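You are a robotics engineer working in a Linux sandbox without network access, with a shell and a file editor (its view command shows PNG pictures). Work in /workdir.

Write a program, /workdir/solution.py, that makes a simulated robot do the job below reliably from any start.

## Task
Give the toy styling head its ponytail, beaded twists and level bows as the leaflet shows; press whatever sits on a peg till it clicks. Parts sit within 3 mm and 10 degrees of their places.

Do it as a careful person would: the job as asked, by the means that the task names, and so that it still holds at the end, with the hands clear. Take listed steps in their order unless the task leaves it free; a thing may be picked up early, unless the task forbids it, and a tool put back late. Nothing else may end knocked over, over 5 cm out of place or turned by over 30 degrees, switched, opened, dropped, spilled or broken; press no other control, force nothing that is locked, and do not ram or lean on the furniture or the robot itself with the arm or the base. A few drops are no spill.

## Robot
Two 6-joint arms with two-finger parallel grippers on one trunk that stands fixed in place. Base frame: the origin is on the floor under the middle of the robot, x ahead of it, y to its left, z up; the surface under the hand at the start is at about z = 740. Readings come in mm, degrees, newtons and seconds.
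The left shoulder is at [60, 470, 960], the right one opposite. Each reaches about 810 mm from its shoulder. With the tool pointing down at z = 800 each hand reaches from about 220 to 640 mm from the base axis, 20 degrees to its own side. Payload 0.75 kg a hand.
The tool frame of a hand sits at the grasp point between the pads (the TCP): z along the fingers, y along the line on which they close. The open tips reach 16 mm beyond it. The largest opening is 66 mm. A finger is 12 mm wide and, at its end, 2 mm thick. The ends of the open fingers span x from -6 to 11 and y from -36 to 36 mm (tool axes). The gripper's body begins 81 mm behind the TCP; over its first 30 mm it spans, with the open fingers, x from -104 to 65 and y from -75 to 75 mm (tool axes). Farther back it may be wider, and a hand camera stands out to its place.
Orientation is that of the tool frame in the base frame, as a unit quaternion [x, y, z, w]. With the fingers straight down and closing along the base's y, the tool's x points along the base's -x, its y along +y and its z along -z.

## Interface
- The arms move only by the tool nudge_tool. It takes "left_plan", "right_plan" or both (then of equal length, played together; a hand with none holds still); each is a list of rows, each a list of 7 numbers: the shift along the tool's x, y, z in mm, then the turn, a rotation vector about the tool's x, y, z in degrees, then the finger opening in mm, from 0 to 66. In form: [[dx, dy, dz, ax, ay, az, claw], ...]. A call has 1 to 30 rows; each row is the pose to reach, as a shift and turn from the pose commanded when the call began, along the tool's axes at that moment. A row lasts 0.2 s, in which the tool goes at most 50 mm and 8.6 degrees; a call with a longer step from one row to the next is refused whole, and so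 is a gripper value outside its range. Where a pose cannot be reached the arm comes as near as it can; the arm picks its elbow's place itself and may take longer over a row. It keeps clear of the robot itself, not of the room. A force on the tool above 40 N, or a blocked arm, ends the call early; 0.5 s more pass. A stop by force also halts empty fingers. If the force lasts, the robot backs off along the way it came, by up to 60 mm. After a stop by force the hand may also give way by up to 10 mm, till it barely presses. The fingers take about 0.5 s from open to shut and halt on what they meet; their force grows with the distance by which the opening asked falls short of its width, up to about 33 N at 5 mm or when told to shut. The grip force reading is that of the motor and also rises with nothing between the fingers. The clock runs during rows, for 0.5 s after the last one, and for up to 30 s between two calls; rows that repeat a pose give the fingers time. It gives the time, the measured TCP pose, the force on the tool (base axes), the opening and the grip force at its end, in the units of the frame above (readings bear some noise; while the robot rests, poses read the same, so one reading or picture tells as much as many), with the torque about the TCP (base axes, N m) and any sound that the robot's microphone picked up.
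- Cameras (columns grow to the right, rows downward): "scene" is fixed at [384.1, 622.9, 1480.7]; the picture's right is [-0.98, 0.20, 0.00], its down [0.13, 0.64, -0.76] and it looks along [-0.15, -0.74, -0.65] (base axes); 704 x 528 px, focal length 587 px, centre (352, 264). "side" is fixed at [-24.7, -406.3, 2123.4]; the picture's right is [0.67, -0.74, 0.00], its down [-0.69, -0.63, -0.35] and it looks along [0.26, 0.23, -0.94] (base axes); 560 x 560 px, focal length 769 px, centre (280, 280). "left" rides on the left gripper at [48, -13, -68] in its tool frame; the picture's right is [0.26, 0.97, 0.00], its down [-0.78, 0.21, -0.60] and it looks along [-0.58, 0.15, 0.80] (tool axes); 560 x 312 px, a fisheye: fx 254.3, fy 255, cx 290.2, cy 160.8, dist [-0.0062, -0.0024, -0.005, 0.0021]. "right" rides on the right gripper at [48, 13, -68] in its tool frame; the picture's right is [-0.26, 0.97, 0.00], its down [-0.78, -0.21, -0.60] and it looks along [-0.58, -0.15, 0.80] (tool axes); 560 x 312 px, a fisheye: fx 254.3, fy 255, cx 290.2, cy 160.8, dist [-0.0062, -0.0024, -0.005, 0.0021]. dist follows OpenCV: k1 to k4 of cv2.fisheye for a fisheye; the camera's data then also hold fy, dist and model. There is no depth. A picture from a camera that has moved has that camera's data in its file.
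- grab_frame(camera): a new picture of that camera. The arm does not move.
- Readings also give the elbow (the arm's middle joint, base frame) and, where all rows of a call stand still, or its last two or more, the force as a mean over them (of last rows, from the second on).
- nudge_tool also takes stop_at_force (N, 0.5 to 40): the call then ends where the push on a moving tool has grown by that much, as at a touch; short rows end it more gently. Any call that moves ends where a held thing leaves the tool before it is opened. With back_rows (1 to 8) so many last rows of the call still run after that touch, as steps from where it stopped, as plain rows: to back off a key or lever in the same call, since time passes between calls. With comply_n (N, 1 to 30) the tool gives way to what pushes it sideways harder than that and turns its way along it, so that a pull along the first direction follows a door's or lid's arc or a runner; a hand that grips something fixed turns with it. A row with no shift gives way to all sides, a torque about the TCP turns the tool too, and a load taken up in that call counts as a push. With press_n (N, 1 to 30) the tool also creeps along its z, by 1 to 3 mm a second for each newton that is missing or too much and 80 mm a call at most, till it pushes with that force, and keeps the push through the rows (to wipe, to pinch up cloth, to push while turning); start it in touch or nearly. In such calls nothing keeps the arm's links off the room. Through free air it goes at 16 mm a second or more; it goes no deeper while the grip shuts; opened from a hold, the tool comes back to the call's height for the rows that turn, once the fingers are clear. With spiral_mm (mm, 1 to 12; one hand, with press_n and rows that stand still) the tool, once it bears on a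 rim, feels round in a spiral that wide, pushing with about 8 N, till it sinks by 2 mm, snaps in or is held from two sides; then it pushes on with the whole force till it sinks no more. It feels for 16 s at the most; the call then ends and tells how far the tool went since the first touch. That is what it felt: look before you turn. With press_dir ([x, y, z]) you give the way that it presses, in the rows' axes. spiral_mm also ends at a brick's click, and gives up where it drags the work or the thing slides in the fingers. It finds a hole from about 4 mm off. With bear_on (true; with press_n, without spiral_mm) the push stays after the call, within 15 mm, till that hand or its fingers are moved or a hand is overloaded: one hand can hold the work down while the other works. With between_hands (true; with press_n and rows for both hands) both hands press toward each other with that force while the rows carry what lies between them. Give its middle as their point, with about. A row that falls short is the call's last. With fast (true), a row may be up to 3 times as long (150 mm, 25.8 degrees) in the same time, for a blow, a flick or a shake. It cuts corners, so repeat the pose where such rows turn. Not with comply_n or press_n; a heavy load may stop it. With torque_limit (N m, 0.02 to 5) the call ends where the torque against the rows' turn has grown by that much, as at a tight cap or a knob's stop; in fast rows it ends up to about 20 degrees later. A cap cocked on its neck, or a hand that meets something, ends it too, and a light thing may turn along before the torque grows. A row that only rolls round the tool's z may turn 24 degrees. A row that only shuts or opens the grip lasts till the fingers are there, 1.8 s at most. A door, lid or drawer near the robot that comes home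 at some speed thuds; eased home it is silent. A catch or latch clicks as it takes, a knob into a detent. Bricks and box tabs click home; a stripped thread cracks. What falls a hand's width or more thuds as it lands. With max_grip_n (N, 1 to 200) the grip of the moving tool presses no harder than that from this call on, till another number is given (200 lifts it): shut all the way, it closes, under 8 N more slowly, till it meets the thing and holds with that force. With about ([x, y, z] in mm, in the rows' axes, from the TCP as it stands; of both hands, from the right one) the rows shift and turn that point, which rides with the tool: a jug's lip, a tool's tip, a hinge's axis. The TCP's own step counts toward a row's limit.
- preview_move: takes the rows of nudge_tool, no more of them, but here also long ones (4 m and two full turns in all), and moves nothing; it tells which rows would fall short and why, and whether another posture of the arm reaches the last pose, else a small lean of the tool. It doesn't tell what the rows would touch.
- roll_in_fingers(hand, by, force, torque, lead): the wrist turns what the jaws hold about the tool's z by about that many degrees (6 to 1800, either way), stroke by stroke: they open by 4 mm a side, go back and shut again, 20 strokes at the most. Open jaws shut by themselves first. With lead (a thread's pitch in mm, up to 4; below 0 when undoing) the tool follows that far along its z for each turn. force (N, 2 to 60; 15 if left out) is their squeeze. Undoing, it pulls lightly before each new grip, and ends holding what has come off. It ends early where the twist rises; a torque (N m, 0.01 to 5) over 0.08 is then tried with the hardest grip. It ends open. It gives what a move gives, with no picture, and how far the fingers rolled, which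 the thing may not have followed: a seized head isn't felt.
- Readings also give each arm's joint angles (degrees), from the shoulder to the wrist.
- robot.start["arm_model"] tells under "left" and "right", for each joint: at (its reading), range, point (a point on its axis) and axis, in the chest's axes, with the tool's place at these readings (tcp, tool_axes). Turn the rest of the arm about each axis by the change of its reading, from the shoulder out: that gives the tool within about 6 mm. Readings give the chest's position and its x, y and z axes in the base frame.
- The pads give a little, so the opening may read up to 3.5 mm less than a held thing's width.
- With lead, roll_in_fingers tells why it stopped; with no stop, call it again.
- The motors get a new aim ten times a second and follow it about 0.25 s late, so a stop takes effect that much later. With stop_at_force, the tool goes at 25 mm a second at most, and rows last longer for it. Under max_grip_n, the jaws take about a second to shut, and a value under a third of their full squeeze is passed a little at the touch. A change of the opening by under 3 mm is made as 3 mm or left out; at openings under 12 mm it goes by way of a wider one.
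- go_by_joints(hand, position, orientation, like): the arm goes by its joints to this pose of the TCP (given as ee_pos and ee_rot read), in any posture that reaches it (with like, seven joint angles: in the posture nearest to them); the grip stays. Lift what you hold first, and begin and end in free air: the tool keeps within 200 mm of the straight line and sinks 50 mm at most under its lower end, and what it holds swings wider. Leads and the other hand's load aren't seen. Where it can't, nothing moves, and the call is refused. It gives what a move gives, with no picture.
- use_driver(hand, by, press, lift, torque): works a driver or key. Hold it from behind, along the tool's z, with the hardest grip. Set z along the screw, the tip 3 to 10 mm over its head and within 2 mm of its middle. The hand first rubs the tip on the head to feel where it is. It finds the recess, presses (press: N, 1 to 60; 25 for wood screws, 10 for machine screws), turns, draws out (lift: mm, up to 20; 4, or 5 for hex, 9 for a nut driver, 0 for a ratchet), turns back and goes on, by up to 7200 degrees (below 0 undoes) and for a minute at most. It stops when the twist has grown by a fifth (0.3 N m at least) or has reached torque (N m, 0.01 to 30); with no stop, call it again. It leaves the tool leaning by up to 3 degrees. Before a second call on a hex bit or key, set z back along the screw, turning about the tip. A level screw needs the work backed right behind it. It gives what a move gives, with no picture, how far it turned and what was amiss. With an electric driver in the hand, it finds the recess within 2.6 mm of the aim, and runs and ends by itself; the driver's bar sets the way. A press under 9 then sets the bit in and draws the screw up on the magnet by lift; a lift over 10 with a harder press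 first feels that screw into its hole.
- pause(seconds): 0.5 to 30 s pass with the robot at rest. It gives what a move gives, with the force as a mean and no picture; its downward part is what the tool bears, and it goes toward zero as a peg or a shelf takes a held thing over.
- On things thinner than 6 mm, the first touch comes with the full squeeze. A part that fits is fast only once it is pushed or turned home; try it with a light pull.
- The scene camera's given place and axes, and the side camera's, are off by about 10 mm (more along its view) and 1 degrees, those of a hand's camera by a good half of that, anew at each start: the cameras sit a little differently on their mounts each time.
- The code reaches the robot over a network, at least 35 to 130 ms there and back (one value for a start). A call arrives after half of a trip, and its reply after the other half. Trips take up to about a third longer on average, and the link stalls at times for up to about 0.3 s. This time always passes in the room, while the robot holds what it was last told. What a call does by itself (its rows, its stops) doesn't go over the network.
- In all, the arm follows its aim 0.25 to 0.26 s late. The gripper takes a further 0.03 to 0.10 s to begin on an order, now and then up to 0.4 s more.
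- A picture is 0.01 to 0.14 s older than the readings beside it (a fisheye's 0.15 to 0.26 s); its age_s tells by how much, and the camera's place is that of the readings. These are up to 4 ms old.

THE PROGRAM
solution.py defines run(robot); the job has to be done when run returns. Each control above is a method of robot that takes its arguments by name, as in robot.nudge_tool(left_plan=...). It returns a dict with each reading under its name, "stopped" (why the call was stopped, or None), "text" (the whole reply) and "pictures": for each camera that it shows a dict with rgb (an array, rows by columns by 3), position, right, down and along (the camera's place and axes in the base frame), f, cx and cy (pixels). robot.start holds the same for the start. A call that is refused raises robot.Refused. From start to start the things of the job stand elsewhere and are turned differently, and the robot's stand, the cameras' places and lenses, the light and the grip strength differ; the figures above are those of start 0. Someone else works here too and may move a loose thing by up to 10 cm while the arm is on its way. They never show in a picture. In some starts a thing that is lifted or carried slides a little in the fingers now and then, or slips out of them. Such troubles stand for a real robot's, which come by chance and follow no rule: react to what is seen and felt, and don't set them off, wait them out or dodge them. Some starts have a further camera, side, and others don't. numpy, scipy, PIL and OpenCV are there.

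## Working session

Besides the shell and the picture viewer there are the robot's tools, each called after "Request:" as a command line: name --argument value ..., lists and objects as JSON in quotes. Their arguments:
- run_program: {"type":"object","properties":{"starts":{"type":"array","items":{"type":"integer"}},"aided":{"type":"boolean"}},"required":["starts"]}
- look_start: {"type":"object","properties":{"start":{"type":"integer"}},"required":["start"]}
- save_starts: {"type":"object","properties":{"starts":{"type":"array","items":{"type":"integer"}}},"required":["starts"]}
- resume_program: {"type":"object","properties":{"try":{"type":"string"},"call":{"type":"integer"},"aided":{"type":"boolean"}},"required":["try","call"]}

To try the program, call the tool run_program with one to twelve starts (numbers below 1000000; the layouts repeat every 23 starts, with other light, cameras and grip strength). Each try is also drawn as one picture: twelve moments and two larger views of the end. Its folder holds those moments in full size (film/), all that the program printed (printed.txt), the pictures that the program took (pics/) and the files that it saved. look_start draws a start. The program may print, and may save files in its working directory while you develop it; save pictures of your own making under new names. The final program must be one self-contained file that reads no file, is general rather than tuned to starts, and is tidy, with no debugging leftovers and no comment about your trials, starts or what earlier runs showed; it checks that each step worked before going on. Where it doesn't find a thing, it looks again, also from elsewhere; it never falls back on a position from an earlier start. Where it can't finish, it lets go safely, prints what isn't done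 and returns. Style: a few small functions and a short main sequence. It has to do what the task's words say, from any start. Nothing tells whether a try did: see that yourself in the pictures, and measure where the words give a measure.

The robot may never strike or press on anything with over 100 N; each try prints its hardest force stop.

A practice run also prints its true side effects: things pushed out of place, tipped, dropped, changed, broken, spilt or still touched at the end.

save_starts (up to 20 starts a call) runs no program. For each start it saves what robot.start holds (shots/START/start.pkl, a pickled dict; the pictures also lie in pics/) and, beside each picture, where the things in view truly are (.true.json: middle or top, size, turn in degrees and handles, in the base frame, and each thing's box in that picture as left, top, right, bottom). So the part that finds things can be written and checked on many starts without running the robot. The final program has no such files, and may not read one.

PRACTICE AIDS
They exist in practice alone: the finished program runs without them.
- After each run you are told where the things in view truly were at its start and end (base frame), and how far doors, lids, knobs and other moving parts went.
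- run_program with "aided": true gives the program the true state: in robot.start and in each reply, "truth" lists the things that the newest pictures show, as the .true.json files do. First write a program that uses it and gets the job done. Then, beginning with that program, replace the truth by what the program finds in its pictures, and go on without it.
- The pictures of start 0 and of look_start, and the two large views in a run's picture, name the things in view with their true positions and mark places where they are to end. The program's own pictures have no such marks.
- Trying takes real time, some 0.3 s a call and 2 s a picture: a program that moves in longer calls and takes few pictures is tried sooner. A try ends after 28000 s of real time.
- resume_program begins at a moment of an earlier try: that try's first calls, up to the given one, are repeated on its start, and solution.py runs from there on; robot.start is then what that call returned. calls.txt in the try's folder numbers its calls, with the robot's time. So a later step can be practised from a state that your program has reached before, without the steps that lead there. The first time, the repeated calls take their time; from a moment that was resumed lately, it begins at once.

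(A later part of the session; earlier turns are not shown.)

```bash
cd /workdir && cat src/e_plan.py
```

```text
# ---------------------------------------------------------------- planning

TILTS = {False: (-50, -44, -38, -28, -14, 0, 10, 20, 28, 36, 44),
         True: (-140, -130, -120, -105, -90, -75, -60, -50, -40, 50, 60, 75, 90, 105, 120, 135)}
# Points of the finger pads, best first: off their middle line, and back from their tips.
PAD = np.array([(0, 11), (0, 9), (0, 7), (0, 5.5), (1.5, 5), (-1.5, 5), (0, 4), (2.2, 4), (-2.2, 4),
                (0, 3), (3, 3), (-3, 3), (3.5, 2), (-3.5, 2)])
HOVER = 45      # distance from which a part is looked at and taken
STANDOFF = 25   # distance from the tip of a pin at which a part is lined up
# The robot refuses to bring these spheres round its gripper any nearer to the edge (x, z) of its stand.
GUARD = np.array([(0, 52, -86, 38), (0, -52, -86, 38), (-93, 0, -113, 34), (-46, 0, -117, 40), (57, 0, -82, 19), (0, 0, -152, 48),
                  (0, 0, -197, 50), (0, 37, -49, 40), (0, -37, -49, 40), (0, 34, 11, 17), (0, -34, 11, 17)], float)
STAND = (169, 829)


def obstacles(world, leave_out=()):
    """Spheres that fill the arms' bases, all things that have been seen, and the easel and wall behind the head."""
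    spheres = [[(60, y, z, 90) for y in (-470, 470) for z in (860, 930)]]
    if world.head.known:
        easel = world.head.pose @ shift(164, -124) @ turn('y', 36)
        sheet = apply(easel, corners([37], np.arange(-165, 166, 30), np.arange(0, 301, 30)))
        edges = apply(easel, corners([11], (-199, 199), np.arange(0, 331, 15)))
        spheres += [[(*p, 40) for p in sheet], [(*p, 14) for p in edges], [(easel[0, 3] + 190 + 1e6, 0, TABLE, 1e6)]]
    spheres += [spheres_of(b, b.place()) for b in world.things if b.known and b not in leave_out]
    return np.concatenate(spheres)


def gripper_boxes(opening):
    """The gripper as boxes in the tool's frame: (low corner, high corner, the room it should be left)."""
    boxes = [((-22, -76, -102), (24, 76, -66), 3), ((-114, -24, -143), (22, 24, -92), 4),
             ((24, -26, -96), (67, 26, -68), 3), ((-48, -48, -230), (48, 48, -138), 4)]
    for x0, x1, thickness, z0, z1, room in ((-2.5, 8, 3.5, 12, 16, 0), (-4.5, 10, 5.7, 6, 12, 0), (-7.5, 12.5, 10.7, -6, 6, 0),
                                            (-13, 16, 17.5, -22, -6, 0), (-18, 24, 25, -34, -22, 1), (-23, 30, 36, -70, -34, 1)):
        boxes += [((x0, opening / 2, z0), (x1, opening / 2 + thickness, z1), room),
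                  ((x0, -opening / 2 - thickness, z0), (x1, -opening / 2, z1), room)]
    return boxes


def box_clearance(frames, boxes, spheres):
    """For each frame, how far its boxes stay from all spheres, up to 30 mm."""
    centres = apply(inv(frames), spheres[:, :3])
    lows, highs, _ = zip(*boxes)
    near = norm(np.clip(centres, np.min(lows, 0), np.max(highs, 0)) - centres, axis=-1) < spheres[:, 3] + 35
    gaps, centres = np.full(near.shape, 30.0), centres[near]
    gaps[near] = np.min([norm(np.clip(centres, low, high) - centres, axis=-1) - room for low, high, room in boxes], 0) \
        - np.broadcast_to(spheres[:, 3], near.shape)[near]
    return np.minimum(gaps.min(-1), 30)


def clearance(side, q, boxes, spheres):
    """How far the gripper and the forearm stay from all spheres, and how far the gripper stays over the table."""
    frames = links(side, q)
    guard = norm(np.maximum(apply(frames[-1], GUARD[:, :3])[..., ::2] - STAND, 0), axis=-1) - GUARD[:, 3]
    room = np.min([box_clearance(frames[-1], boxes, spheres), guard.min(-1) - 9,
                   box_clearance(frames[2], [((-35, -35, 0), (35, 35, 330), 5)], spheres)], 0)
    heights = [apply(frames[-1], corners(*zip(low, high)))[..., 2].min(-1) - extra for low, high, extra in boxes]
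    return room, np.min(heights, 0) - TABLE


def strain(q):
    """How awkward a posture is: infinite beyond the joints' range, large with a straight elbow or wrist."""
    _, lean, elbow, twist, wrist, roll = np.moveaxis(q, -1, 0)
    cost = (3 * ramp(lean, 62, 69) ** 2 + 3 * ramp(elbow, 70, 32) ** 2 + (twist / 120) ** 2
            + 2 * ramp(wrist, 40, 15) ** 2 + (roll / 300) ** 2)
    return np.where(((q > LOWEST) & (q < HIGHEST)).all(-1), cost, np.inf)


def stroke_costs(side, strokes, boxes, spheres):
    """The cost of each stroke, a row of tool poses: infinite where it is out of reach or runs into something."""
    q = inverse(side, strokes)
    costs = strain(q).max(-1)
    fine = np.isfinite(costs)
    if fine.any():
        room, height = clearance(side, q[fine], boxes, spheres)
        room, height = room.min(-1), height.min(-1)
        costs[fine] += np.where((room > -3) & (height > -1), 9 * ramp(room, 8, -3) ** 2 + 2 * ramp(height, 0.5, -1), np.inf)
    return costs


def grasp(hold, tilt, skew=0.0, pad=PAD[3]):
    """The tool's pose in a part's frame, with the hold at this point of the pads.

    The tilt leans the tool from the part's axis, so that the camera comes nearer to that axis.
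    A skew is undone by the part itself as the fingers close on it.
    """
    return hold.place @ turn('x', skew) @ turn('y', 180 + tilt) @ shift(pad[..., 0] - 2.7, 0, pad[..., 1] - 16)


def grips(shape):
    return [(number, hold, tilt) for number, hold in enumerate(shape.holds) for tilt in hold.tilts or TILTS[shape.lies]]


def spins(shape, step=15):
    return turn('z', np.arange(0, 360, step if shape.round else 180))


def backed_off(tools):
    return tools[..., None, :, :] @ shift(z=-np.array([0, HOVER / 2, HOVER]))


def seat_strokes(seats, travel, held):
    """The tool's way with a part held so: down along the pin onto each of the seats, then back without it."""
    down = seats[:, None] @ shift(z=np.array([travel + STANDOFF, travel / 2])) @ inv(held)
    return np.concatenate([down, backed_off(seats @ inv(held))], 1)


class Take(NamedTuple):
    cost: float
    hand: str
    hold: Hold
    tool: np.ndarray    # the tool's pose in the part's frame as the fingers close
    spin: np.ndarray    # the turn of the hold about the part's axis


def takes(shape, pose, spheres, thorough=False, failed=()):
    """For each hand, hold and tilt, the best way to take a part that rests at this pose, shunning failed tool poses."""
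    best, turns = {}, spins(shape, 6 if thorough else 15)
    for number, hold, tilt in grips(shape):
        skews = np.unique(np.linspace(-hold.skew, hold.skew, 7) * thorough)
        tools = pose @ turns[:, None, None] @ grasp(hold, tilt, skews[:, None], PAD)
        reach = hold.opening / 2 + 2
        clear = apply(tools, corners((-2.5, 8), (-reach, reach), [16]))[..., 2].min(-1) > TABLE + 1.5
        spin, skew = np.nonzero(clear.any(-1) & (tools[..., 0, 2, 2] < -0.55))
        pad = clear[spin, skew].argmax(-1)
        tools, extra = tools[spin, skew, pad], abs(skews[skew]) / 12 + 4 * ramp(pad, 2, 13) ** 2 + (not hold.firm)
        extra += sum(3 * (norm((tools - tool)[:, :3] * [1, 1, 1, 0.015], axis=(1, 2)) < 0.5) for tool in failed)
        for hand, side in SIDES.items() if len(tools) else []:
            costs = stroke_costs(side, backed_off(tools), gripper_boxes(hold.opening), spheres) + extra
            k = costs.argmin()
            best[hand, number, tilt] = Take(costs[k], hand, hold, inv(pose) @ tools[k], turns[spin[k]])
    return best


def seat_costs(world, part, carrier, step):
    """For each hand, firm hold and tilt, how well a part can be brought to its seat."""
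    shape, costs = part.shape, {}
    seats, spheres = carrier.place() @ step.seat @ spins(shape), obstacles(world, [part] + stack(world, carrier))
    for (hand, side), (number, hold, tilt) in product(SIDES.items(), grips(shape)):
        if hold.firm:
            strokes = seat_strokes(seats, step.travel, inv(grasp(hold, tilt)))
            lean = ((tilt - 50) / 90) ** 2 if shape.lies else ((tilt - 28) / 35) ** 2
            costs[hand, number, tilt] = stroke_costs(side, strokes, gripper_boxes(hold.opening), spheres).min() + lean
    return costs


def stack(world, carrier):
    """The parts on the same pin as a part that goes onto this carrier."""
    return [part for part in world.parts if carrier is not world.head and carrier in (part, part.parent)]


def best_take(options, onward):
    """The take that costs least together with what comes after it."""
    return min((take._replace(cost=take.cost + onward.get(key, np.inf)) for key, take in options.items()),
               key=lambda take: take.cost)


def free_spots(world, part):
    """Poses on the mat, well clear of all else, where a part can be put down to be taken anew."""
    spheres, shape, head = obstacles(world, [part]), part.shape, world.head.pose[:2, 3]
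    spheres = spheres[spheres[:, 2] < TABLE + 220]
    spots = [head + (x, y) for x in range(-200, 41, 30) for y in range(-260, 261, 30)
             if (norm(spheres[:, :2] - head - (x, y), axis=1) - spheres[:, 3]).min() > (45 if shape.lies else 32)]
    spots.sort(key=lambda spot: norm(spot - (310, 0.3 * part.pose[1, 3])))
    yaws = range(0, 360, 45) if shape.lies else [0] if shape.round else range(0, 180, 45)
    return [shift(x, y, TABLE) @ turn('z', yaw) @ shape.rest for x, y in spots[:36:3] for yaw in yaws]


def plan_carry(world, part, carrier, step, failed=()):
    """How to take a part, and the spot on the mat where it has to be put down on its way, if any."""
    shape, spheres = part.shape, obstacles(world, [part])
    sources, seats = takes(shape, part.pose, spheres, False, failed), seat_costs(world, part, carrier, step)
    if best_take(sources, seats).cost > 3:
        sources = takes(shape, part.pose, spheres, True, failed)
    best = best_take(sources, seats), None
    for spot in free_spots(world, part):
        if best[0].cost <= min(take.cost for take in sources.values()) + min(seats.values()) + 4.5:
            break
        between = takes(shape, spot, spheres)
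        onward = best_take(between, seats).cost + 3
        take = best_take(sources, {key: down.cost + onward for key, down in between.items()})
        if take.cost < best[0].cost:
            best = take, spot
    return best


def route(side, start, goal, boxes, spheres):
    """The least clearance on the way from start to goal, and its postures: straight, else with the arm raised."""
    routes = []
    for rise, fold in product((0, 6, 12, 20, 30, 42), (0, 1, -0.5)):
        lift = np.array([0, -rise, fold * rise, 0, 0, 0])
        stops = np.array([start, start + lift, goal + lift, goal])
        if rise and ((stops[1:3, 1:3] < [-90, 20]).any() or (stops[1:3, 2] > 170).any()):
            continue
        q = np.concatenate([np.linspace(a, b, 2 + int(abs(b - a).max() / 2)) for a, b in zip(stops, stops[1:])])
        at = forward(side, q)[:, :3, 3]
        wanted = np.minimum(0.3 * np.minimum(norm(at - at[0], axis=1), norm(at - at[-1], axis=1)), 25)
        room = np.minimum(*clearance(side, q, boxes, spheres))
        routes.append(((room - wanted).min(), room.min() - min(room[0], 0), stops))
        if routes[-1][0] > 0:
            break
    return max(routes, key=lambda r: r[0])[1:]
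```

```bash
cd /workdir && cat src/f_arm.py
```

```text
# ---------------------------------------------------------------- moving an arm

PARKED = np.array([10.0, -25, 105, 0, 95, 0])
WOBBLE = np.array([0.6, 0.6, 0.6, 0.12, 0.12, 0.12])    # what the joint offsets leave unexplained
SAG = np.array([0, 0.14, 0.15, 0.5, 0.35, 0])           # degrees for each N m of weight
GIVE = np.array([0.75, 0.22, 0.25, 0.7, 0.56, 3])       # degrees for each N m of push
PLAY = np.array([0.22, 0.1, 0.5, 0.2, 0.35, 0.2])       # how far a joint trails its aim
LOADED_PLAY = np.array([0, 0.08, 0, 0, 0, 0])           # and how much more for each N m


def joint_angles(reply, name):
    """An arm's joint readings, refined by the reading of its tool's pose."""
    q = np.delete(reply[name + '_joint angles'], 2)
    pose = shift(*reply[name + '_ee_pos'])
    pose[:3, :3] = Rotation.from_quat(reply[name + '_ee_rot']).as_matrix()
    weights = np.array([8, 8, 8, 15, 15, 15])
    rows = np.r_[jacobian(SIDES[name], q) * weights[:, None], 25 * np.eye(6)]
    miss = np.r_[to_vector(inv(forward(SIDES[name], q)) @ pose) * weights, np.zeros(6)]
    return q + np.linalg.lstsq(rows, miss, rcond=None)[0]


class Hand:
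    """One arm with its gripper and camera. Its soft joints are aimed ahead of where they are to go."""

    def __init__(self, robot, world, name):
        self.robot, self.world, self.name, self.side = robot, world, name, SIDES[name]
        self.joints = world.add(Joints(self.side), [1, 1, 1, 2.5, 2.5, 2.5])
        self.tool = world.add(Body('tool', self.joints), WOBBLE)
        self.camera = world.add(Body('camera', self.tool, camera_mount(self.side)), [5, 5, 6, 0.6, 0.6, 0.6])
        self.camera.fingers = [world.add(Body('finger', self.tool), np.full(6, 0.1)) for _ in range(2)]
        self.opening, self.way, self.learnt = 66, np.zeros(6), np.zeros((2, 6))
        self.clicked = False
        self.read(robot.start)
        self.aim, self.aim_sure = self.q, False

    @property
    def q(self):
        return self.joints.reading

    @property
    def load(self):
        return next(iter(self.world.held(self.tool)), None)

    def read(self, reply):
        q = joint_angles(reply, self.name)
        share = np.exp(-(abs(q - self.q) @ [6, 6, 6, 2, 2, 1] + 1) / 200)
        self.world.fade(self.tool, share)
        self.world.loosen(self.tool, WOBBLE * np.sqrt(1 - share ** 2))
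        self.tool.pose = to_pose(to_vector(self.tool.pose) * share)
        self.joints.reading, self.gap = q, reply[self.name + '_finger_gap']
        for finger, side in zip(self.camera.fingers, (1, -1)):
            finger.pieces = finger_pieces(self.gap, side)
        self.clicked |= any(sound in reply.get('text', '') for sound in ('snap', 'click'))
        self.force = np.array(reply[self.name + '_contact_force'])

    def nudge(self, rows):
        """Sends rows; tells whether they all ran. A call that ends early leaves the aim about where the arm stands."""
        plan = [[*map(float, row), float(self.opening)] for row in rows]
        reply = self.robot.nudge_tool(**{self.name + '_plan': plan})
        self.read(reply)
        fell_short = 'out of reach' in reply['text']
        if reply['stopped']:
            self.aim, self.aim_sure, self.way = self.q, False, np.zeros(6)
        elif fell_short:
            self.aim, self.aim_sure = self.q + self.lead(self.q, self.way), False
        if self.load and self.gap < 3:
            self.world.lose(self.load)
            raise Setback('the part slipped out of the fingers')
        return not (reply['stopped'] or fell_short)

    def send(self, aims, pace=40):
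        """Runs through these joint aims at so many mm a row; tells whether it got to the end."""
        rows = []
        for a, b in zip([self.aim] + aims, aims):
            probe = forward(self.side, np.linspace(a, b, 9))
            steps = np.array([to_vector(step) for step in inv(probe[:-1]) @ probe[1:]])
            length = max(norm(steps[:, :3], axis=1).max() / pace, norm(steps[:, 3:], axis=1).max() / 8)
            rows += list(np.linspace(a, b, 2 + int(8 * length))[1:])
        rows.append(aims[-1])
        for first in range(0, len(rows), 24):
            batch, start = rows[first:first + 24], inv(forward(self.side, self.aim))
            self.aim = batch[-1]
            if not self.nudge([to_vector(start @ forward(self.side, row)) for row in batch]):
                return False
        return True

    def posture(self, tool):
        """The joint readings at which the tool truly has this pose."""
        return inverse(self.side, tool @ inv(self.tool.pose)) - self.joints.offsets

    def lead(self, q, way):
        """How far ahead of q the joints must be aimed to get there when they move this way."""
        load = gravity(self.side, q)
        return way * (PLAY + LOADED_PLAY * abs(load)) - SAG * load + np.where(way > 0, *self.learnt) * abs(way)

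    def move(self, postures, pace=40, learn=True):
        """Goes through these postures, and in free air learns how far the joints trail."""
        aims, here = [], self.q
        for q in postures:
            self.way = np.where(abs(q - here) > 0.02, np.sign(q - here), self.way)
            aims.append(q + self.lead(q, self.way))
            here = q
        arrived = self.send(aims, pace)
        if learn and arrived and self.aim_sure:
            self.learnt += 0.4 * np.clip(here - self.q, -0.4, 0.4) * [self.way > 0, self.way < 0]
        return arrived

    def glide(self, *goals, pace=15, learn=True):
        """Takes the tool through these poses along straight lines."""
        poses = [self.tool.place()]
        for goal in goals:
            start, change = poses[-1], to_vector(inv(poses[-1]) @ goal)
            poses += [start @ to_pose(change * share) for share in np.linspace(0, 1, 2 + int(norm(change[:3]) / pace))[1:]]
        self.move(list(self.posture(np.array(poses[1:]))), pace, learn)

    def settle(self, goal, tolerance):
        """Brings the tool to a pose, if need be less exactly than asked; tells whether it came near."""
        for slack in (1, 1.3, 1.7, 2.2, 3):
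            self.glide(goal)
            if norm((inv(goal) @ self.tool.place())[:3, 3] / tolerance) < slack:
                return True
        return False

    def back_off(self):
        self.glide(self.tool.place() @ shift(z=-HOVER), learn=False)

    def jump(self, q):
        """Goes to a posture by the joints, which also makes the aim known exactly."""
        aim = forward(self.side, q)
        self.read(self.robot.go_by_joints(hand=self.name, position=aim[:3, 3].tolist(), like=np.insert(q, 2, 0).tolist(),
                                          orientation=Rotation.from_matrix(aim[:3, :3]).as_quat().tolist()))
        self.aim, self.aim_sure = q, True

    def boxes(self):
        boxes = gripper_boxes(self.opening or self.gap)
        if self.load:
            points = apply(self.load.pose, np.concatenate([points for _, points in self.load.pieces]))
            boxes.append((points.min(0), points.max(0), 0))
        return boxes

    def travel(self, goal):
        """Goes to a posture round everything that is in the way."""
        for _ in range(2):
            if not self.aim_sure:
                with suppress(self.robot.Refused):
                    self.jump(self.aim)
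            offsets = self.joints.offsets
            room, stops = route(self.side, self.q + offsets, goal + offsets, self.boxes(), obstacles(self.world, [self.load]))
            if room < -1: print('   route', room.round(1))  # DEV
            if room < -8:
                raise Setback('there is no clear way for the arm')
            if self.move(list(stops[1:] - offsets)):
                return
        raise Setback('the arm was stopped on its way')

    def grip(self, opening):
        self.opening = opening
        self.nudge(np.zeros((4, 6)))

    def press(self, force):
        """Pushes the held part along its axis for a moment."""
        rows = adjoint(inv(self.load.pose)) @ jacobian(self.side, self.q)
        slack = self.q + self.lead(self.q, np.zeros(6))
        torque = -force * rows[2] / 1000 / RAD
        friction = self.q + self.lead(self.q, np.clip(2 * torque, -1, 1)) - slack
        self.send([slack + np.clip(GIVE * torque + 0.7 * friction, -6, 6)] * 3, 6)

    def relax(self):
        self.way = np.zeros(6)
        self.send([self.q + self.lead(self.q, self.way)], 8)

    def look(self, at=None):
        """Takes a picture and learns from it. The part held, or the loose part looked at, may have moved."""
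        world, picture = self.world, Picture(self.robot.grab_frame(camera=self.name)['pictures'][self.name])
        if self.load and self.load.shape.lies:
            world.swivel(self.camera, picture, self.load)
        world.observe(self.camera, picture, (self.load, SLID) if self.load else (at, MOVED))
        if not self.load and world.discover(self.camera, picture):
            world.observe(self.camera, picture)

    def viewpoint(self, eye, target, roll=None):
        """The best posture from which the camera, near eye, looks at target; None if there is none."""
        cameras = frame(eye, np.subtract(target, eye), [1, 0.1, 0]) @ turn('z', np.arange(0, 360, 15))
        tools = cameras @ turn('x', -8) @ inv(self.camera.pose)
        q = self.posture(tools)
        costs = strain(q) + (abs(q[:, 5] - (self.q[5] if roll is None else roll)) / 60) ** 2
        costs[np.minimum(*clearance(self.side, inverse(self.side, tools), self.boxes(), obstacles(self.world))) < 20] = np.inf
        return q[costs.argmin()] if np.isfinite(costs.min()) else None
```

```bash
cd /workdir && cat src/g_task.py; cat build.py dev.py ed.py
```

```text
# ---------------------------------------------------------------- finding things

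# Where a hand's camera stands (x, y toward its own side, height), where it looks, and the roll of the wrist.
OVERVIEWS = [((330, 90, 400), (380, 20), 40), ((400, 140, 390), (500, 60), -60), ((420, 330, 340), (470, 260), -30),
             ((300, 300, 330), (320, 240), 60), ((300, 120, 370), (290, 40), 130)]


def use(hands, name):
    """Gets the other hand out of the way of this one."""
    for hand in hands.values():
        if hand.name != name and abs(hand.q - PARKED).max() > 5:
            hand.travel(PARKED)
    return hands.get(name)


def views(world):
    """Viewpoints as (hand, eye, target, roll): first of the whole mat, then from all round the head."""
    for (name, side), (eye, target, roll) in product(SIDES.items(), OVERVIEWS):
        mirror = np.array([1, -side, 1])
        yield name, eye * mirror + TABLE * UP, np.r_[target, TABLE] * mirror, roll
    for (name, side), angle in product(SIDES.items(), (-70, -110, -150)) if world.head.known else []:
        around = world.head.pose @ turn('z', side * angle)
        yield name, (around @ [190, 0, 250, 1])[:3], (around @ turn('z', -side * angle / 6) @ [100, 0, 0, 1])[:3], None


def search(world, hands, found):
    """Looks from one viewpoint after another till found() holds."""
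    for name, *view in views(world):
        q = None if found() else hands[name].viewpoint(*view)
        if q is not None:
            with suppress(Setback):
                use(hands, name).travel(q)
                hands[name].look()


# ---------------------------------------------------------------- handling a part

STRIDE = 6.5    # how far a part is lowered at a time
NEARLY = 5.5    # a part this near to its seat is on its pin
# Where a part is tried, one place after the other, off the axis on which its pin is seen.
TRIES = np.array([np.sqrt(k) * np.array([np.cos(2.4 * k), np.sin(2.4 * k)]) for k in range(10)])


def pick(hand, part, take):
    """Takes a part from the mat and lifts it."""
    planned = part.pose
    hand.opening = take.hold.opening
    hand.travel(hand.posture(planned @ take.tool @ shift(z=-HOVER)))
    for back in (HOVER / 2, 0):
        hand.look(part)
        if not part.known or (part.fit is not None and part.fit < SEEN):
            hand.world.lose(part)
        if not part.known or norm((part.pose @ take.tool - planned @ take.tool)[:3, 3]) > 15:
            raise Setback('the part is no longer where it was')
        stroke = backed_off(part.pose @ take.tool)
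        if clearance(hand.side, inverse(hand.side, stroke), hand.boxes(), obstacles(hand.world, [part]))[0].min() < -5:
            raise Setback('something is in the way')
        if not hand.settle(part.pose @ take.tool @ shift(z=-back), 1.2 + back / 5):
            hand.back_off()
            raise Setback('the hand does not get to the part')
    hand.look()
    note = f'   at {to_vector(inv(part.pose @ take.tool) @ hand.tool.place())[:3].round(1)} fit {part.fit or 0:.2f}'  # DEV
    hand.grip(0)
    note += f' gap {hand.gap - take.hold.width:.1f}'  # DEV
    if hand.gap < 3 or (take.hold.firm and not -4.5 < hand.gap - take.hold.width < 2):
        print(note)  # DEV
        hand.grip(take.hold.opening)
        hand.back_off()
        raise Setback('the fingers did not close on the part as meant')
    hand.world.put(part, hand.tool, squared(inv(hand.tool.place()) @ part.pose, part.shape, take), [1, 0.4, 1, 1, 2, 1])
    before = part.pose  # DEV
    hand.back_off()
    hand.look()
    print(note, f'held {part.fit or 0:.2f}', (inv(before) @ part.pose)[:3, 3].round(1), to_vector(part.pose @ inv(before))[3:].round())  # DEV


def squared(pose, shape, take):
    """The pose in the tool's frame that a part takes on when the fingers close on it."""
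    hold = pose @ take.spin @ take.hold.place
    between = frame(hold[:3, 3] * [1, 0, 1], hold[:3, 2] * [1, 0, 1], hold[:3, 0])
    return shift(y=-hold[1, 3]) @ pose if shape.ball else between @ inv(hold) @ pose


def cheapest(hand, hold, strokes, leave_out=()):
    """Which of these strokes with the held part suits the arm best."""
    costs = stroke_costs(hand.side, strokes, gripper_boxes(hold.opening), obstacles(hand.world, [hand.load, *leave_out]))
    if not np.isfinite(costs.min()):
        raise Setback('the part cannot be brought there as it is held')
    if costs.min() > 6: print('   stroke cost', costs.min().round(1))  # DEV
    return costs.argmin()


def let_go(hand, hold, carrier, pose, doubt):
    part = hand.load
    hand.world.put(part, carrier, pose, doubt)
    hand.grip(hold.opening)
    hand.back_off()
    hand.look(None if carrier else part)
    print(f'   left {part.fit or 0:.2f} {part.in_view:.2f}', to_vector(inv(pose) @ part.pose).round(1))  # DEV


def over_table(tools, opening):
    """These tool poses, raised as far as it takes to keep the fingertips off the table."""
    tips = apply(tools, corners((-2.5, 8), (-opening / 2 - 3.5, opening / 2 + 3.5), [16]))
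    return shift(z=np.maximum(TABLE + 1 - tips[..., 2].min(-1), 0)) @ tools


def put_down(hand, hold, spots):
    """Sets the held part down on the mat, at the one of these spots that suits best."""
    part = hand.load
    spots = (np.array(spots)[:, None] @ spins(part.shape, 6 if len(spots) == 1 else 30)).reshape(-1, 4, 4)
    spot = spots[cheapest(hand, hold, backed_off(over_table(spots @ inv(part.pose), hold.opening)))]
    hand.travel(hand.posture(spot @ inv(part.pose) @ shift(z=-HOVER)))
    hand.look()
    down = over_table(shift(z=-0.5) @ spot @ inv(part.pose), hold.opening)
    hand.glide(shift(z=6) @ down)
    hand.glide(down, learn=False)
    let_go(hand, hold, None, spot, [3, 3, 0.2, 0.2, 0.2, 0.1 if part.shape.round and not part.shape.lies else 10])


class Fitting:
    """Brings the part in a hand onto its pin."""

    def __init__(self, hand, hold, carrier, step):
        self.hand, self.hold, self.part, self.carrier, self.step = hand, hold, hand.load, carrier, step
        self.seat = step.seat
        self.drift = np.zeros(2)    # how far aside of its aim the part tends to land

    def tool_at(self, height, aside=(0, 0)):
        return self.carrier.place() @ self.seat @ shift(*aside, height) @ inv(self.part.pose)

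    def position(self):
        """Where the part is from its seat: aside (x, y) and height."""
        at = (inv(self.carrier.place() @ self.seat) @ self.part.place())[:3, 3]
        return at[:2], at[2]

    def show(self, text):  # DEV
        self.note += f' {text}' + ','.join(f'{v:.1f}' for v in np.r_[self.position()])  # DEV

    def line_up(self, from_the_sides):
        """Looks at the pin and the part, and holds the part just over the pin's tip."""
        hand, tip, seats = self.hand, self.step.travel, self.step.seat @ spins(self.part.shape)
        strokes = seat_strokes(self.carrier.place() @ seats, tip, self.part.pose)
        self.seat = seats[cheapest(hand, self.hold, strokes, stack(hand.world, self.carrier))]
        planned = self.part.pose
        for side in (40, -40) if from_the_sides else []:
            view = self.tool_at(tip) @ shift(0, side, -60)
            if stroke_costs(hand.side, view[None, None], hand.boxes(), obstacles(hand.world, [self.part]))[0] < 8:
                hand.travel(hand.posture(view))
                hand.look()
        hand.travel(hand.posture(self.tool_at(tip + STANDOFF)))
        for height in (tip + 10, tip + 3):
            hand.look()
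            if norm(to_vector(inv(planned) @ self.part.pose)[3:]) > 8:
                return False
            if not hand.settle(self.tool_at(height), [1.2, 1.2, 1.5] if height < tip + 5 else 5):
                return False
        return True

    def advance(self, goal, aside):
        """Lowers the part to this height, with a light push if need be; tells whether it got there."""
        enough = max(goal + 2.5, NEARLY)
        self.hand.glide(self.tool_at(goal, aside - self.drift), pace=4, learn=False)
        if self.position()[1] > enough:
            self.drift += np.clip(0.4 * (self.position()[0] - aside), -0.6, 0.6)
            self.show('(')  # DEV
            self.hand.press(7)
            self.show('p' if self.position()[1] < enough else 'X')  # DEV
        return self.position()[1] < enough

    def lower(self, spread):
        """Lowers the part along the pin. Where it catches, it is lifted and tried again a little aside."""
        tries, goal, self.drift = list(spread * TRIES), np.inf, np.zeros(2)
        while goal > 0 and not self.hand.clicked:
            goal = max(self.position()[1] - STRIDE, -0.5)
            if not self.advance(goal, tries[0]):
                del tries[0]
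                if not tries:
                    return False
                (aside, height), goal, anew = self.position(), np.inf, tries[0] - self.drift
                self.hand.glide(self.tool_at(height + 4, aside), self.tool_at(height + 8, anew),
                                self.tool_at(height + 2.5, anew), pace=4, learn=False)
        return True

    def on_pin(self):
        aside, height = self.position()
        return norm(aside) < 5 and -3.5 < height < NEARLY

    def press_home(self):
        self.show('down ')  # DEV
        for force in (10, 15, 20, 25, 30, 34) if self.step.clicks else []:
            if self.on_pin() and not self.hand.clicked:
                self.hand.press(force)
                if self.hand.clicked or force > 33: self.show(f'{force}N({-self.hand.force @ -(self.carrier.place() @ self.seat)[:3, 2]:.0f}) ')  # DEV
        self.hand.relax()
        return self.hand.clicked if self.step.clicks else self.on_pin()

    def run(self):
        for attempt in range(4):
            self.hand.clicked = False
            if self.line_up(self.part.shape.lies or attempt > 0):
                self.note = f'   fit {self.part.fit or 0:.2f} {self.carrier.fit or 0:.2f}'; self.show('lined ')  # DEV
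                if self.lower(0.7 + 0.3 * attempt) and self.press_home():
                    print(self.note, 'tool', (self.part.pose[:3, :3] @ np.r_[self.position()]).round(1))  # DEV
                    doubt = [0.2, 0.2, 0.3, 1, 1, 0.5] if self.step.clicks else [0.8, 0.8, 0.5, 2, 2, 0.1]
                    return let_go(self.hand, self.hold, self.carrier, self.seat, doubt)
                print(self.note)  # DEV
                self.hand.glide(self.tool_at(self.step.travel + STANDOFF, self.position()[0]), pace=5, learn=False)
                self.hand.look()
        raise Setback('the part does not go onto its pin')


# ---------------------------------------------------------------- the job

def choose(world, hands, carrier, step, failed):
    """Which part to take for a step, how, and where to put it down on the way."""
    loose = [part for part in world.parts if part.name == step.part and part.parent is None]
    for _ in range(2):
        search(world, hands, lambda: any(part.known for part in loose))
    plans = [(part, *plan_carry(world, part, carrier, step, failed)) for part in loose if part.known]
    if not plans:
        raise Stuck('it is nowhere to be seen')
    part, take, spot = min(plans, key=lambda plan: plan[1].cost)
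    if not np.isfinite(take.cost):
        raise Stuck('it is out of reach')
    return part, take, spot


def do_step(world, hands, step):
    carrier = next(thing for thing in world.things if thing.name == step.onto)
    failed = []
    for _ in range(8):
        part, take, spot = choose(world, hands, carrier, step, failed)
        print(step.part, take.hand, round(take.cost, 1), 'tilt', round(np.degrees(np.arccos(-take.tool[2, 2])) * np.sign((inv(take.spin) @ take.tool)[2, 0])), 'relay' if spot is not None else '', '#', hands['left'].robot.n)  # DEV
        hand, tool = hands[take.hand], part.pose @ take.tool
        try:
            pick(use(hands, take.hand), part, take)
            if spot is None:
                return Fitting(hand, take.hold, carrier, step).run()
            put_down(hand, take.hold, [spot])
        except Setback as setback:
            print(f'{step.part}: {setback}')
            failed.append(tool)
            if hand.load:
                put_down(hand, take.hold, free_spots(world, part))
    raise Stuck('it kept going wrong')


def run(robot):
    world = World()
    hands = {name: Hand(robot, world, name) for name in SIDES}
    steps = list(STEPS)
    try:
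        for hand in hands.values():
            hand.jump(PARKED)
        search(world, hands, lambda: not world.missing())
        if not world.head.known:
            raise Stuck('the head is nowhere to be seen')
        while steps:
            do_step(world, hands, steps[0])
            del steps[0]
    except (Stuck, Setback, robot.Refused) as trouble:
        print(f'Not done: {", ".join(step.part for step in steps)}. The {steps[0].part}: {trouble}.')
    with suppress(Setback, robot.Refused):
        use(hands, None)
    return world  # DEV
import sys,glob
def source(): return '\n\n'.join(open(f).read() for f in sorted(glob.glob('/workdir/src/*.py')))
if __name__=='__main__':
    s=source()
    if len(sys.argv)==1: s=''.join(l for l in s.splitlines(True) if '# DEV' not in l)
    for f in sys.argv[1:]: s+='\n\n'+open(f).read()
    open('/workdir/solution.py','w').write(s); open('/workdir/sol.py','w').write(source())
import pickle as _pk, time as _tm
np.set_printoptions(suppress=True,linewidth=200,precision=2)
class Dev:
    def __init__(s,robot):
        s.r=robot; s.start=robot.start; s.Refused=robot.Refused; s.log=[('start',{},s.strip(robot.start))]; s.n=0
    def strip(s,rep):
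        rep=dict(rep)
        if rep.get('pictures'): rep['pictures']={c:{k:v for k,v in p.items() if k!='rgb'} for c,p in rep['pictures'].items()}
        return rep
    def __getattr__(s,name):
        def call(**kw):
            s.n+=1
            try: rep=getattr(s.r,name)(**kw)
            except s.Refused as e:
                s.log.append((name,kw,{'refused':str(e)})); print('#',s.n,'REFUSED',name,e); raise
            s.log.append((name,kw,s.strip(rep)))
            if rep.get('stopped'): rep_s=rep['stopped'].split(':')[-1].split(';')[0][:60]
            extra=[l for l in rep.get('text','').split('\n') if name!='grab_frame' and l and not l.startswith(('left_','right_','chest','t:','left joints','right joints','stop'))]
            extra=[l[:150] for l in extra if l!='heard: snap']
            if extra or rep.get('stopped'): print('#',s.n,name[:5],rep.get('stopped') and rep_s,*extra)
            return rep
        return call
    def save(s): _pk.dump(s.log,open('log.pkl','wb'))
_run=run
def run(robot):
    d=Dev(robot); t0=_tm.time(); c0=_tm.process_time()
    import builtins,sys,io; buf=io.StringIO(); out=sys.stdout; sys.stdout=buf
    try: _run(d)
    finally:
        sys.stdout=out; d.save(); open('notes.txt','w').write(buf.getvalue()); print(*[l for l in buf.getvalue().splitlines() if l.startswith('Not done')],'calls',d.n,'real',round(_tm.time()-t0),'cpu',round(_tm.process_time()-c0))
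def rel(world,a,b,seat=np.eye(4)):
    n=len(world.covariance); T=inv(a.place())@b.place(); R=b.sensitivity(n)-adjoint(inv(T))@a.sensitivity(n)
    return np.sqrt(np.diag(R@world.covariance@R.T)).round(1)
def sub(f,a,b,n=1):
    s=open(f).read(); assert s.count(a)>=1,(f,a); open(f,'w').write(s.replace(a,b) if n==0 else s.replace(a,b,n))
GEO,B,C,D,P,A,G=[f'src/{n}.py' for n in 'a_geom b_shapes c_vision d_world e_plan f_arm g_task'.split()]
```

```bash
cd /workdir && cat taps.py; python3 taps.py 19; for d in runs/019_*; do echo $d $(grep -E '^[a-z ]+:' $d/notes.txt | sort | uniq -c | tr '\n' ';') $(grep -c '^#' $d/notes.txt) $(tail -1 $d/printed.txt | cut -c1-100); done
```

```text
import sys,re,glob,collections
R=collections.defaultdict(list)
for pat in sys.argv[1:]:
  for f in sorted(glob.glob(f'runs/{int(pat):03d}_start*/notes.txt')):
    part=None; n=0
    for l in open(f):
        m=re.match(r'([a-z ]+) (left|right) [\d.]+ tilt',l)
        if m: part=m[1]
        if l.startswith('   fit') and 'lined' in l:
            n+=l.count('X')
            if ' tool ' in l: R[part].append(n); n=0
            else: n+=100
for k,v in R.items(): print(k,v)
stem [0, 110, 0, 1, 0, 0, 1, 0, 1]
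scrunchie [0, 0, 1, 0, 0, 0, 0, 0, 0]
ring [0, 0, 0, 0, 0, 0, 0, 0, 0]
puff [0, 0, 0, 0, 0, 0, 0, 0, 0]
pink twist [0, 0, 0, 3, 0, 0, 0, 1, 5]
blue twist [1, 2, 0, 4, 224, 0, 0, 1, 0]
white bead [0, 0, 0, 0, 0, 2, 0, 2, 0, 0, 0, 0, 0, 0, 0, 2, 0, 0]
purple bead [0, 1, 0, 0, 0, 2, 0, 0, 0, 0, 0, 0, 0, 0, 0, 0, 0, 0]
pink bobble [4, 2, 2, 0, 0, 1, 2, 0, 1]
blue bobble [2, 0, 1, 2, 0, 1, 0, 4, 0]
bow [0, 0, 0, 0, 0, 0, 0, 0, 3, 0, 0, 0, 0, 0, 0, 3, 1, 0]
runs/019_start26 0 Not done: stem, scrunchie, ring, puff, pink twist, blue twist, white bead, white bead, purple bead,
runs/019_start32 0 calls 445 real 892 cpu 27
runs/019_start33 0 calls 485 real 957 cpu 28
runs/019_start34 0 calls 444 real 868 cpu 31
runs/019_start35 0 Not done: stem, scrunchie, ring, puff, pink twist, blue twist, white bead, white bead, purple bead,
runs/019_start36 2 white bead: the part is no longer where it was; 0 calls 486 real 947 cpu 28
runs/019_start37 0 calls 555 real 1141 cpu 34
runs/019_start38 1 pink twist: the part is no longer where it was; 0 calls 449 real 871 cpu 50
runs/019_start39 2 puff: the part is no longer where it was; 0 calls 434 real 827 cpu 29
runs/019_start40 1 stem: something is in the way; 0 calls 501 real 1019 cpu 38
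runs/019_start41 1 stem: the part cannot be brought there as it is held; 1 stem: the part is no longer where it was; 0 Not done: stem, scrunchie, ring, puff, pink twist, blue twist, white bead, white bead, purple bead,
runs/019_start45 3 pink twist: the part is no longer where it was; 0 calls 521 real 1033 cpu 71
```

```bash
cd /workdir && ls; ls shots | tr '\n' ' '; cat surv.sh t19.py tplan.sh t6.py tools.py
```

```text
an.py
b7.pkl
batch.py
build.py
dev.py
e2.py
e3.py
ed.py
empty.py
explib.py
fing.py
grip.pkl
lay.py
mont.py
pics
runs
shape.py
shots
sol.py
solution.py
src
src_012
src_015
src_017
src_018
src_019
start0
state.pkl
state.py
surv.sh
t1.py
t10.py
t11.py
t12.py
t13.py
t14.py
t15.py
t16.py
t17.py
t18.py
t19.py
t2.py
t20.py
t21.py
t22.py
t23.py
t24.py
t25.py
t26.py
t3.py
t4.py
t5.py
t6.py
t7.py
t8.py
t9.py
t9b.py
taps.py
tools.py
tplan.py
tplan.sh
v
vis.py
x1.py
x2.py
x3.py
x4.py
x_give.py
x_prev.py
x_tap.py
xbuild.py
0 1 10 11 12 13 14 15 16 17 18 19 2 20 21 22 23 24 25 3 4 5 6 7 8 9 (python3 t19.py 9:0 9:2 9:3 9:4 9:5 9:6 9:7 9:8 > /tmp/s1.txt 2>&1 & python3 t19.py 9:9 9:10 9:11 9:12 17:21 17:0 17:2 17:4 > /tmp/s2.txt 2>&1; wait); cat /tmp/s1.txt /tmp/s2.txt
from tools import *
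import io,contextlib
# passive replay of the survey (up to the first closing of the fingers): errors after each picture
def passive(run,verbose=False,last=10**9):
    r=Replay(run); w=World(); H={n:Hand(r,w,n) for n in SIDES}; bad=[]; ims=[]; np_=0
    for i,(name,kw,rep) in enumerate(r.log):
        if i==0 or 'refused' in rep: continue
        if i>last: break
        if name=='grab_frame':
            if kw['camera'] not in H: continue
            r.n=i-1; h=H[kw['camera']]; h.look(); np_+=1
            if verbose: ims.append(overlay(w,h.camera,Picture(dict(rep['pictures'][h.name],rgb=r.rgb)),r.rgb,text=str(i)))
            T=tparts(r.no); bad=[]
            for p in w.parts:
                if not p.known: continue
                d=min((t for n,t in T if n==p.name),key=lambda t:norm(t[:3,3]-p.pose[:3,3])); e=norm(p.pose[:3,3]-d[:3,3]); a=abs(to_vector(p.pose@inv(d))[5])
                if e>35 or (p.shape.lies and a>25) or (p.name=='bow' and 25<a<155): bad.append(f'{i}:{p.name}({e:.0f},{a:.0f})')
        else:
            if name=='nudge_tool' and any(pl[-1][6]==0 for k,pl in kw.items() if k.endswith('plan')): break
            for h in H.values(): h.read(rep)
    return r,w,bad,ims,np_
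if __name__=='__main__':
  for run in sys.argv[1:]:
    r,w,bad,ims,n=passive(run); print(run,n,'pics; missing',[b.name for b in w.missing()],'bad',*bad[:8],flush=True)
(python3 tplan.py 0 1 2 3 4 5 6 7 8 9 10 11 > /tmp/p1.txt 2>&1 &  python3 tplan.py 12 13 14 15 16 17 18 19 20 21 22 > /tmp/p2.txt 2>&1; wait); cat /tmp/p1.txt /tmp/p2.txt
from tools import *
import io,contextlib
# usage: t6.py script run first last [cols scale]  -> overlays of pictures with call numbers in range
exec(open(sys.argv[1]).read()); _l=Hand.look
def look(s,*a):
    _l(s,*a)
    if r.n>=int(sys.argv[3]): ims.append(overlay(s.world,s.camera,Picture(dict(r.log[r.n][2]['pictures'][s.name],rgb=r.rgb)),r.rgb,text=str(r.n)))
Hand.look=look
r=Replay(sys.argv[2],int(sys.argv[4])); ims=[]
try:
    with contextlib.redirect_stdout(io.StringIO()): run(r)
except End: pass
mont(ims,'v/a.png',int((sys.argv+[3])[5]),float((sys.argv+[.5,.5])[6]))
import os; os.environ['OMP_NUM_THREADS']='1'; os.environ['OPENBLAS_NUM_THREADS']='1'
import build,sys,time,pickle,glob; exec(compile(build.source(),'sol.py','exec')); open('/workdir/sol.py','w').write(build.source())
_d=open('/workdir/dev.py').read(); exec(_d[_d.index('def rel('):])
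from lay import truth
from mont import mont
np.set_printoptions(suppress=True,linewidth=200,precision=2)
HEAD={0:(378,-100),3:(478,100),4:(428,0),9:(428,-100),10:(478,50),12:(478,-50),18:(478,-150)}
for L,p in (((1,2,11,14,19,22),(428,-150)),((5,13),(478,-100)),((6,15),(378,-100)),((7,8,17,20),(428,-50)),((16,21),(428,50))):
    for i in L: HEAD[i]=p
NM={'ponytail stem':'stem','pink toy scrunchie':'scrunchie','yellow ponytail ring':'ring','curly hair puff':'puff','green toy bow':'bow'}
def short(n): return NM.get(n) or n.split()[0]+' '+n.split()[-1]
def tpose(t):
    n=short(t['name']); sh=SHAPES[n]; x,y,_=t['centre']
    if sh.lies: return shift(x,y,TABLE)@turn('z',t['yaw']-(90 if n=='stem' else 0))@shift(20-t['size'][2]/2)@sh.rest
    return shift(x,y,TABLE)@turn('z',t['yaw']+90)
def tparts(i): return [(short(t['name']),tpose(t)) for t in truth(i%23) if short(t['name']) in SHAPES]
def make(i):
    w=World(); w.put(w.head,None,shift(*HEAD[i%23],TABLE),np.ones(6))
    for n,T in tparts(i):
        w.put(next(p for p in w.missing() if p.name==n),None,T,np.ones(6))
    return w
def errors(w,i):
    T=tparts(i); out=[]
    for p in w.parts:
        if not p.known: out.append(p.name+':?'); continue
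        if p.parent: continue
        d=min((t for n,t in T if n==p.name),key=lambda t:norm(t[:3,3]-p.pose[:3,3]))
        e=p.pose[:3,3]-d[:3,3]; s=f'{p.name[:2]+p.name.split()[-1][:2]}:{e[0]:.0f},{e[1]:.0f}'
        if p.shape.lies or not p.shape.round: a=to_vector(p.pose@inv(d))[5]; s+=f'/{(a+90)%180-90 if not p.shape.round else a:.0f}'
        out.append(s)
    return ' '.join(out)
def overlay(world,camera,picture,rgb,sc=2,text=''):
    im=cv2.resize((255*(rgb[...,::-1]/255.)**.75).astype(np.uint8),None,fx=sc,fy=sc,interpolation=cv2.INTER_CUBIC)
    outs,_=world.view(camera,picture,[(b,b.place()) for b in world.things if b.known])
    for b,O in outs.items():
        col=(0,255,255) if b.fit and b.fit>SEEN else (0,0,255)
        for o in O:
            for u in np.round(((o.pixels+.5)*sc-.5)*16).astype(int): cv2.circle(im,tuple(map(int,u)),12,col,-1,cv2.LINE_AA,4)
        if O and b.fit is not None: cv2.putText(im,f'{b.fit*10:.0f}',tuple(map(int,O[0].pixels.max(0)*sc)),0,.4,(255,0,0),1)
    cv2.putText(im,text,(3,14),0,.5,(0,255,255),1)
    return im
class End(BaseException): pass
class Replay:
    class Refused(Exception): pass
    def __init__(s,run,last=10**9):
        run=str(run).split(':')+['*']; s.dir=glob.glob(f'/workdir/runs/{int(run[0]):03d}_start{run[1]}')[0]; s.no=int(s.dir.split('start')[1].split('_')[0]); s.log=pickle.load(open(s.dir+'/log.pkl','rb')); s.start=s.log[0][2]; s.n=0; s.last=last
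        F=sorted((f for f in glob.glob(s.dir+'/pics/*.png') if '/000_' not in f),key=lambda f:int(f.split('/')[-1].split('_')[0])); s.files=dict(zip([i for i,e in enumerate(s.log) if e[0]=='grab_frame'],F))
    def __getattr__(s,name):
        def call(**kw):
            s.n+=1
            if s.n>=len(s.log) or s.n>s.last or s.log[s.n][0]!=name: print('replay ends at',s.n,name); raise End
            rep=s.log[s.n][2]
            if name=='grab_frame':
                c=kw['camera']; s.rgb=cv2.imread(s.files[s.n])[...,::-1].copy(); rep=dict(rep,pictures={c:dict(rep['pictures'][c],rgb=s.rgb)})
            return rep
        return call
```

```bash
cd /workdir && cat runs/019_start37/notes.txt | cut -c1-420 | sed -n 1,32p; echo; head -8 runs/019_start33/notes.txt | cut -c1-420; echo; grep -n -A8 'pink twist' runs/019_start45/notes.txt | cut -c1-200 | head -30
```

```text
stem right 1.0 tilt 90  # 21
   at [-1.   0.1 -0.4] fit 0.66 gap -0.9 held 0.60 [-0.7  0.1 -0.1] [0. 0. 0.]
   swivel 0.58 0.6 12.0
   swivel 0.57 0.6 6.0
   fit 0.68 0.00 lined -0.1,1.0,11.8 down 0.1,0.3,1.7 15N(16) 0.6,0.0,0.5 tool [ 0.2 -0.1  0.3]
   left 0.80 0.80 [ 0.   0.   0.1 -0.4 -0.3  0. ]
scrunchie right 0.5 tilt 20  # 50
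   at [ 0.9  0.7 -0.6] fit 1.00 gap -1.4 held 1.00 [-0.  -0.3  0.2] [-0. -1. -0.]
   fit 1.00 0.00 lined 1.0,-0.0,46.0 (-0.1,0.7,25.5 p-0.0,0.7,24.6 (0.1,1.3,20.9 p0.5,1.9,17.7 down 0.0,1.6,1.6 tool [ 1.9  0.3 -0.9]
   left 1.00 1.00 [-0.3  0.4  0.  -0.3 -0.4  0. ]
ring right 0.7 tilt 10  # 82
   at [-0.5  0.4  0. ] fit 1.00 gap -0.5 held 1.00 [ 0.8 -0.1  0.2] [-0. -1. -0.]
   fit 1.00 0.94 lined 0.2,0.5,31.9 down 0.3,0.3,2.1 tool [ 0.5 -0.6 -2. ]
   left 1.00 1.00 [-0.3  0.8  0.3 -0.4 -0.1 -0. ]
puff right 0.2 tilt 28  # 108
   at [ 0.8 -0.1 -0.2] fit 0.87 gap -3.2 held 0.97 [-0.1  0.2  0.3] [ 0. -0. -0.]
   fit 0.97 0.00 lined -0.9,-0.6,9.9 down -0.7,0.5,1.1 20N(23) 0.1,1.3,-2.1 tool [-0.5  0.4  2.3]
   left 1.00 0.55 [ 0.   0.   0.  -0.3  0.2 -0. ]
pink twist left 2.1 tilt 60  # 133
   at [-0.3  0.8  0.5] fit 0.46 gap -0.8 held 0.60 [ 0.2 -0.   0.3] [-0.  1. -1.]
   fit 0.66 0.95 lined 0.4,0.3,11.5 down 0.3,-0.2,1.2 20N(17) -0.3,-0.5,-0.4 tool [-0.4  0.3 -0.5]
   left 0.88 1.07 [-0.1 -0.  -0.1 -0.3 -0.5 -0.3]
blue twist right 3.7 tilt 50  # 164
   at [0.4 0.4 1.4] fit 0.66 gap -0.4 held 0.68 [-0.4 -0.5 -0.3] [-1.  1. -1.]
   swivel 0.29 0.52 -18.0
   swivel 0.38 0.55 -18.0
   swivel 0.41 0.56 -18.0
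   fit 0.53 0.75 lined -1.2,-0.1,12.1 (-2.1,-0.5,6.2 X-2.1,-0.3,6.4 (-0.4,-0.9,13.1 X-0.5,-0.7,13.3 (-0.2,-0.6,13.1 X-0.3,-0.3,13.4 (1.8,1.0,13.1 X1.9,1.1,13.2 (-2.3,-0.6,7.0 X-2.4,-0.3,6.5 (1.3,-2.7,13.5 X1.1,-2.5,13.5 (-0.8,2.0,13.4 X-0.7,2.0,13.6 (-1.5,-0.8,12.3 p-2.0,0.1,7.6 (-2.4,-0.9,6.1 X-2.5,-0.7,6.4 (2.4,-0.0,13.1 X2.3,0.0,13.3 (-1.4,0.8,12.8 p-2.1,0.1,8.2 (-2.4,-0.7,6.9 X-2.4,-0.7,6.9
   swivel 0.51 0.55 -6.0
   stroke cost 8.3
   swivel 0.43 0.52 -24.0
   swivel 0.42 0.54 -12.0

stem left 0.8 tilt 60  # 16
   at [ 0.  -1.1 -0. ] fit 0.94 gap -0.8 held 0.94 [-0.  -0.4  0.5] [-0.  0. -1.]
   swivel 0.5 0.52 12.0
   swivel 0.34 0.56 6.0
   swivel 0.29 0.44 -12.0
   swivel 0.31 0.46 -12.0
   fit 0.52 0.91 lined -1.3,1.4,13.6 (-0.6,1.4,13.4 X-0.6,1.4,13.4 (2.3,-2.4,12.7 X2.8,-2.4,12.6 (-0.2,-1.5,12.7 X0.1,-1.5,12.4 (2.6,-0.2,12.0 X3.9,-0.6,11.5 (-1.8,-0.1,13.2 X-1.8,-0.1,13.1 (0.3,-0.7,7.5 X0.2,-0.9,7.6 (0.4,2.0,12.4 X0.3,2.0,12.5 (-0.3,-0.8,7.5 X-0.3,-1.0,7.3 (3.6,0.1,11.2 X4.6,-0.1,10.9 (-2.0,1.0,12.8 X-1.9,1.2,12.7
   swivel 0.38 0.51 -24.0

18:pink twist right 16.2 tilt 66 relay # 141
19:pink twist: the part is no longer where it was
20:pink twist right 18.6 tilt 66 relay # 161
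21:pink twist: the part is no longer where it was
22:pink twist left 21.4 tilt -110 relay # 181
23-   at [ 0.3  2.3 -0.4] fit 0.68 gap -3.3 held 0.37 [-2.   0.1  2.9] [  0. -30.   0.]
24-   swivel 0.35 0.87 54.0
25-   left 0.83 0.82 [ 1.4 14.6 16.   1.6 -0.2  0. ]
26:pink twist right 1.6 tilt 60  # 200
27:pink twist: the part is no longer where it was
28:pink twist right 1.6 tilt 60  # 204
29-   swivel 0.35 0.45 -12.0
30-   at [-0.  -0.2 -0.4] fit 0.57 gap -0.8 held 0.34 [-1.5  0.3  0.5] [-0. -1. -0.]
31-   swivel 0.56 0.66 -12.0
32-   fit 0.69 0.52 lined -0.4,0.6,10.9 (-2.0,-0.9,6.7 X-2.0,-1.0,6.5 (-0.3,1.2,6.5 X-0.3,1.2,6.2 (-1.0,-1.2,6.6 X-0.9,-1.1,6.3 (0.2,1.8,6.5 X0.3,1.7,6.3 (-0.5,-1.2,6.6 X-0.5,-0.8,6.5 (0.7,-0.3,6.3 p1
33-   left 0.75 1.11 [-0.1  0.1 -0.1 -0.6 -0.3 -0.2]
34-blue twist right 1.1 tilt 50  # 248
35-   at [0.5 0.4 0.8] fit 0.79 gap -0.8 held 0.67 [-1.   0.2  0.6] [-0. -1. -0.]
36-   swivel 0.48 0.49 -18.0
```

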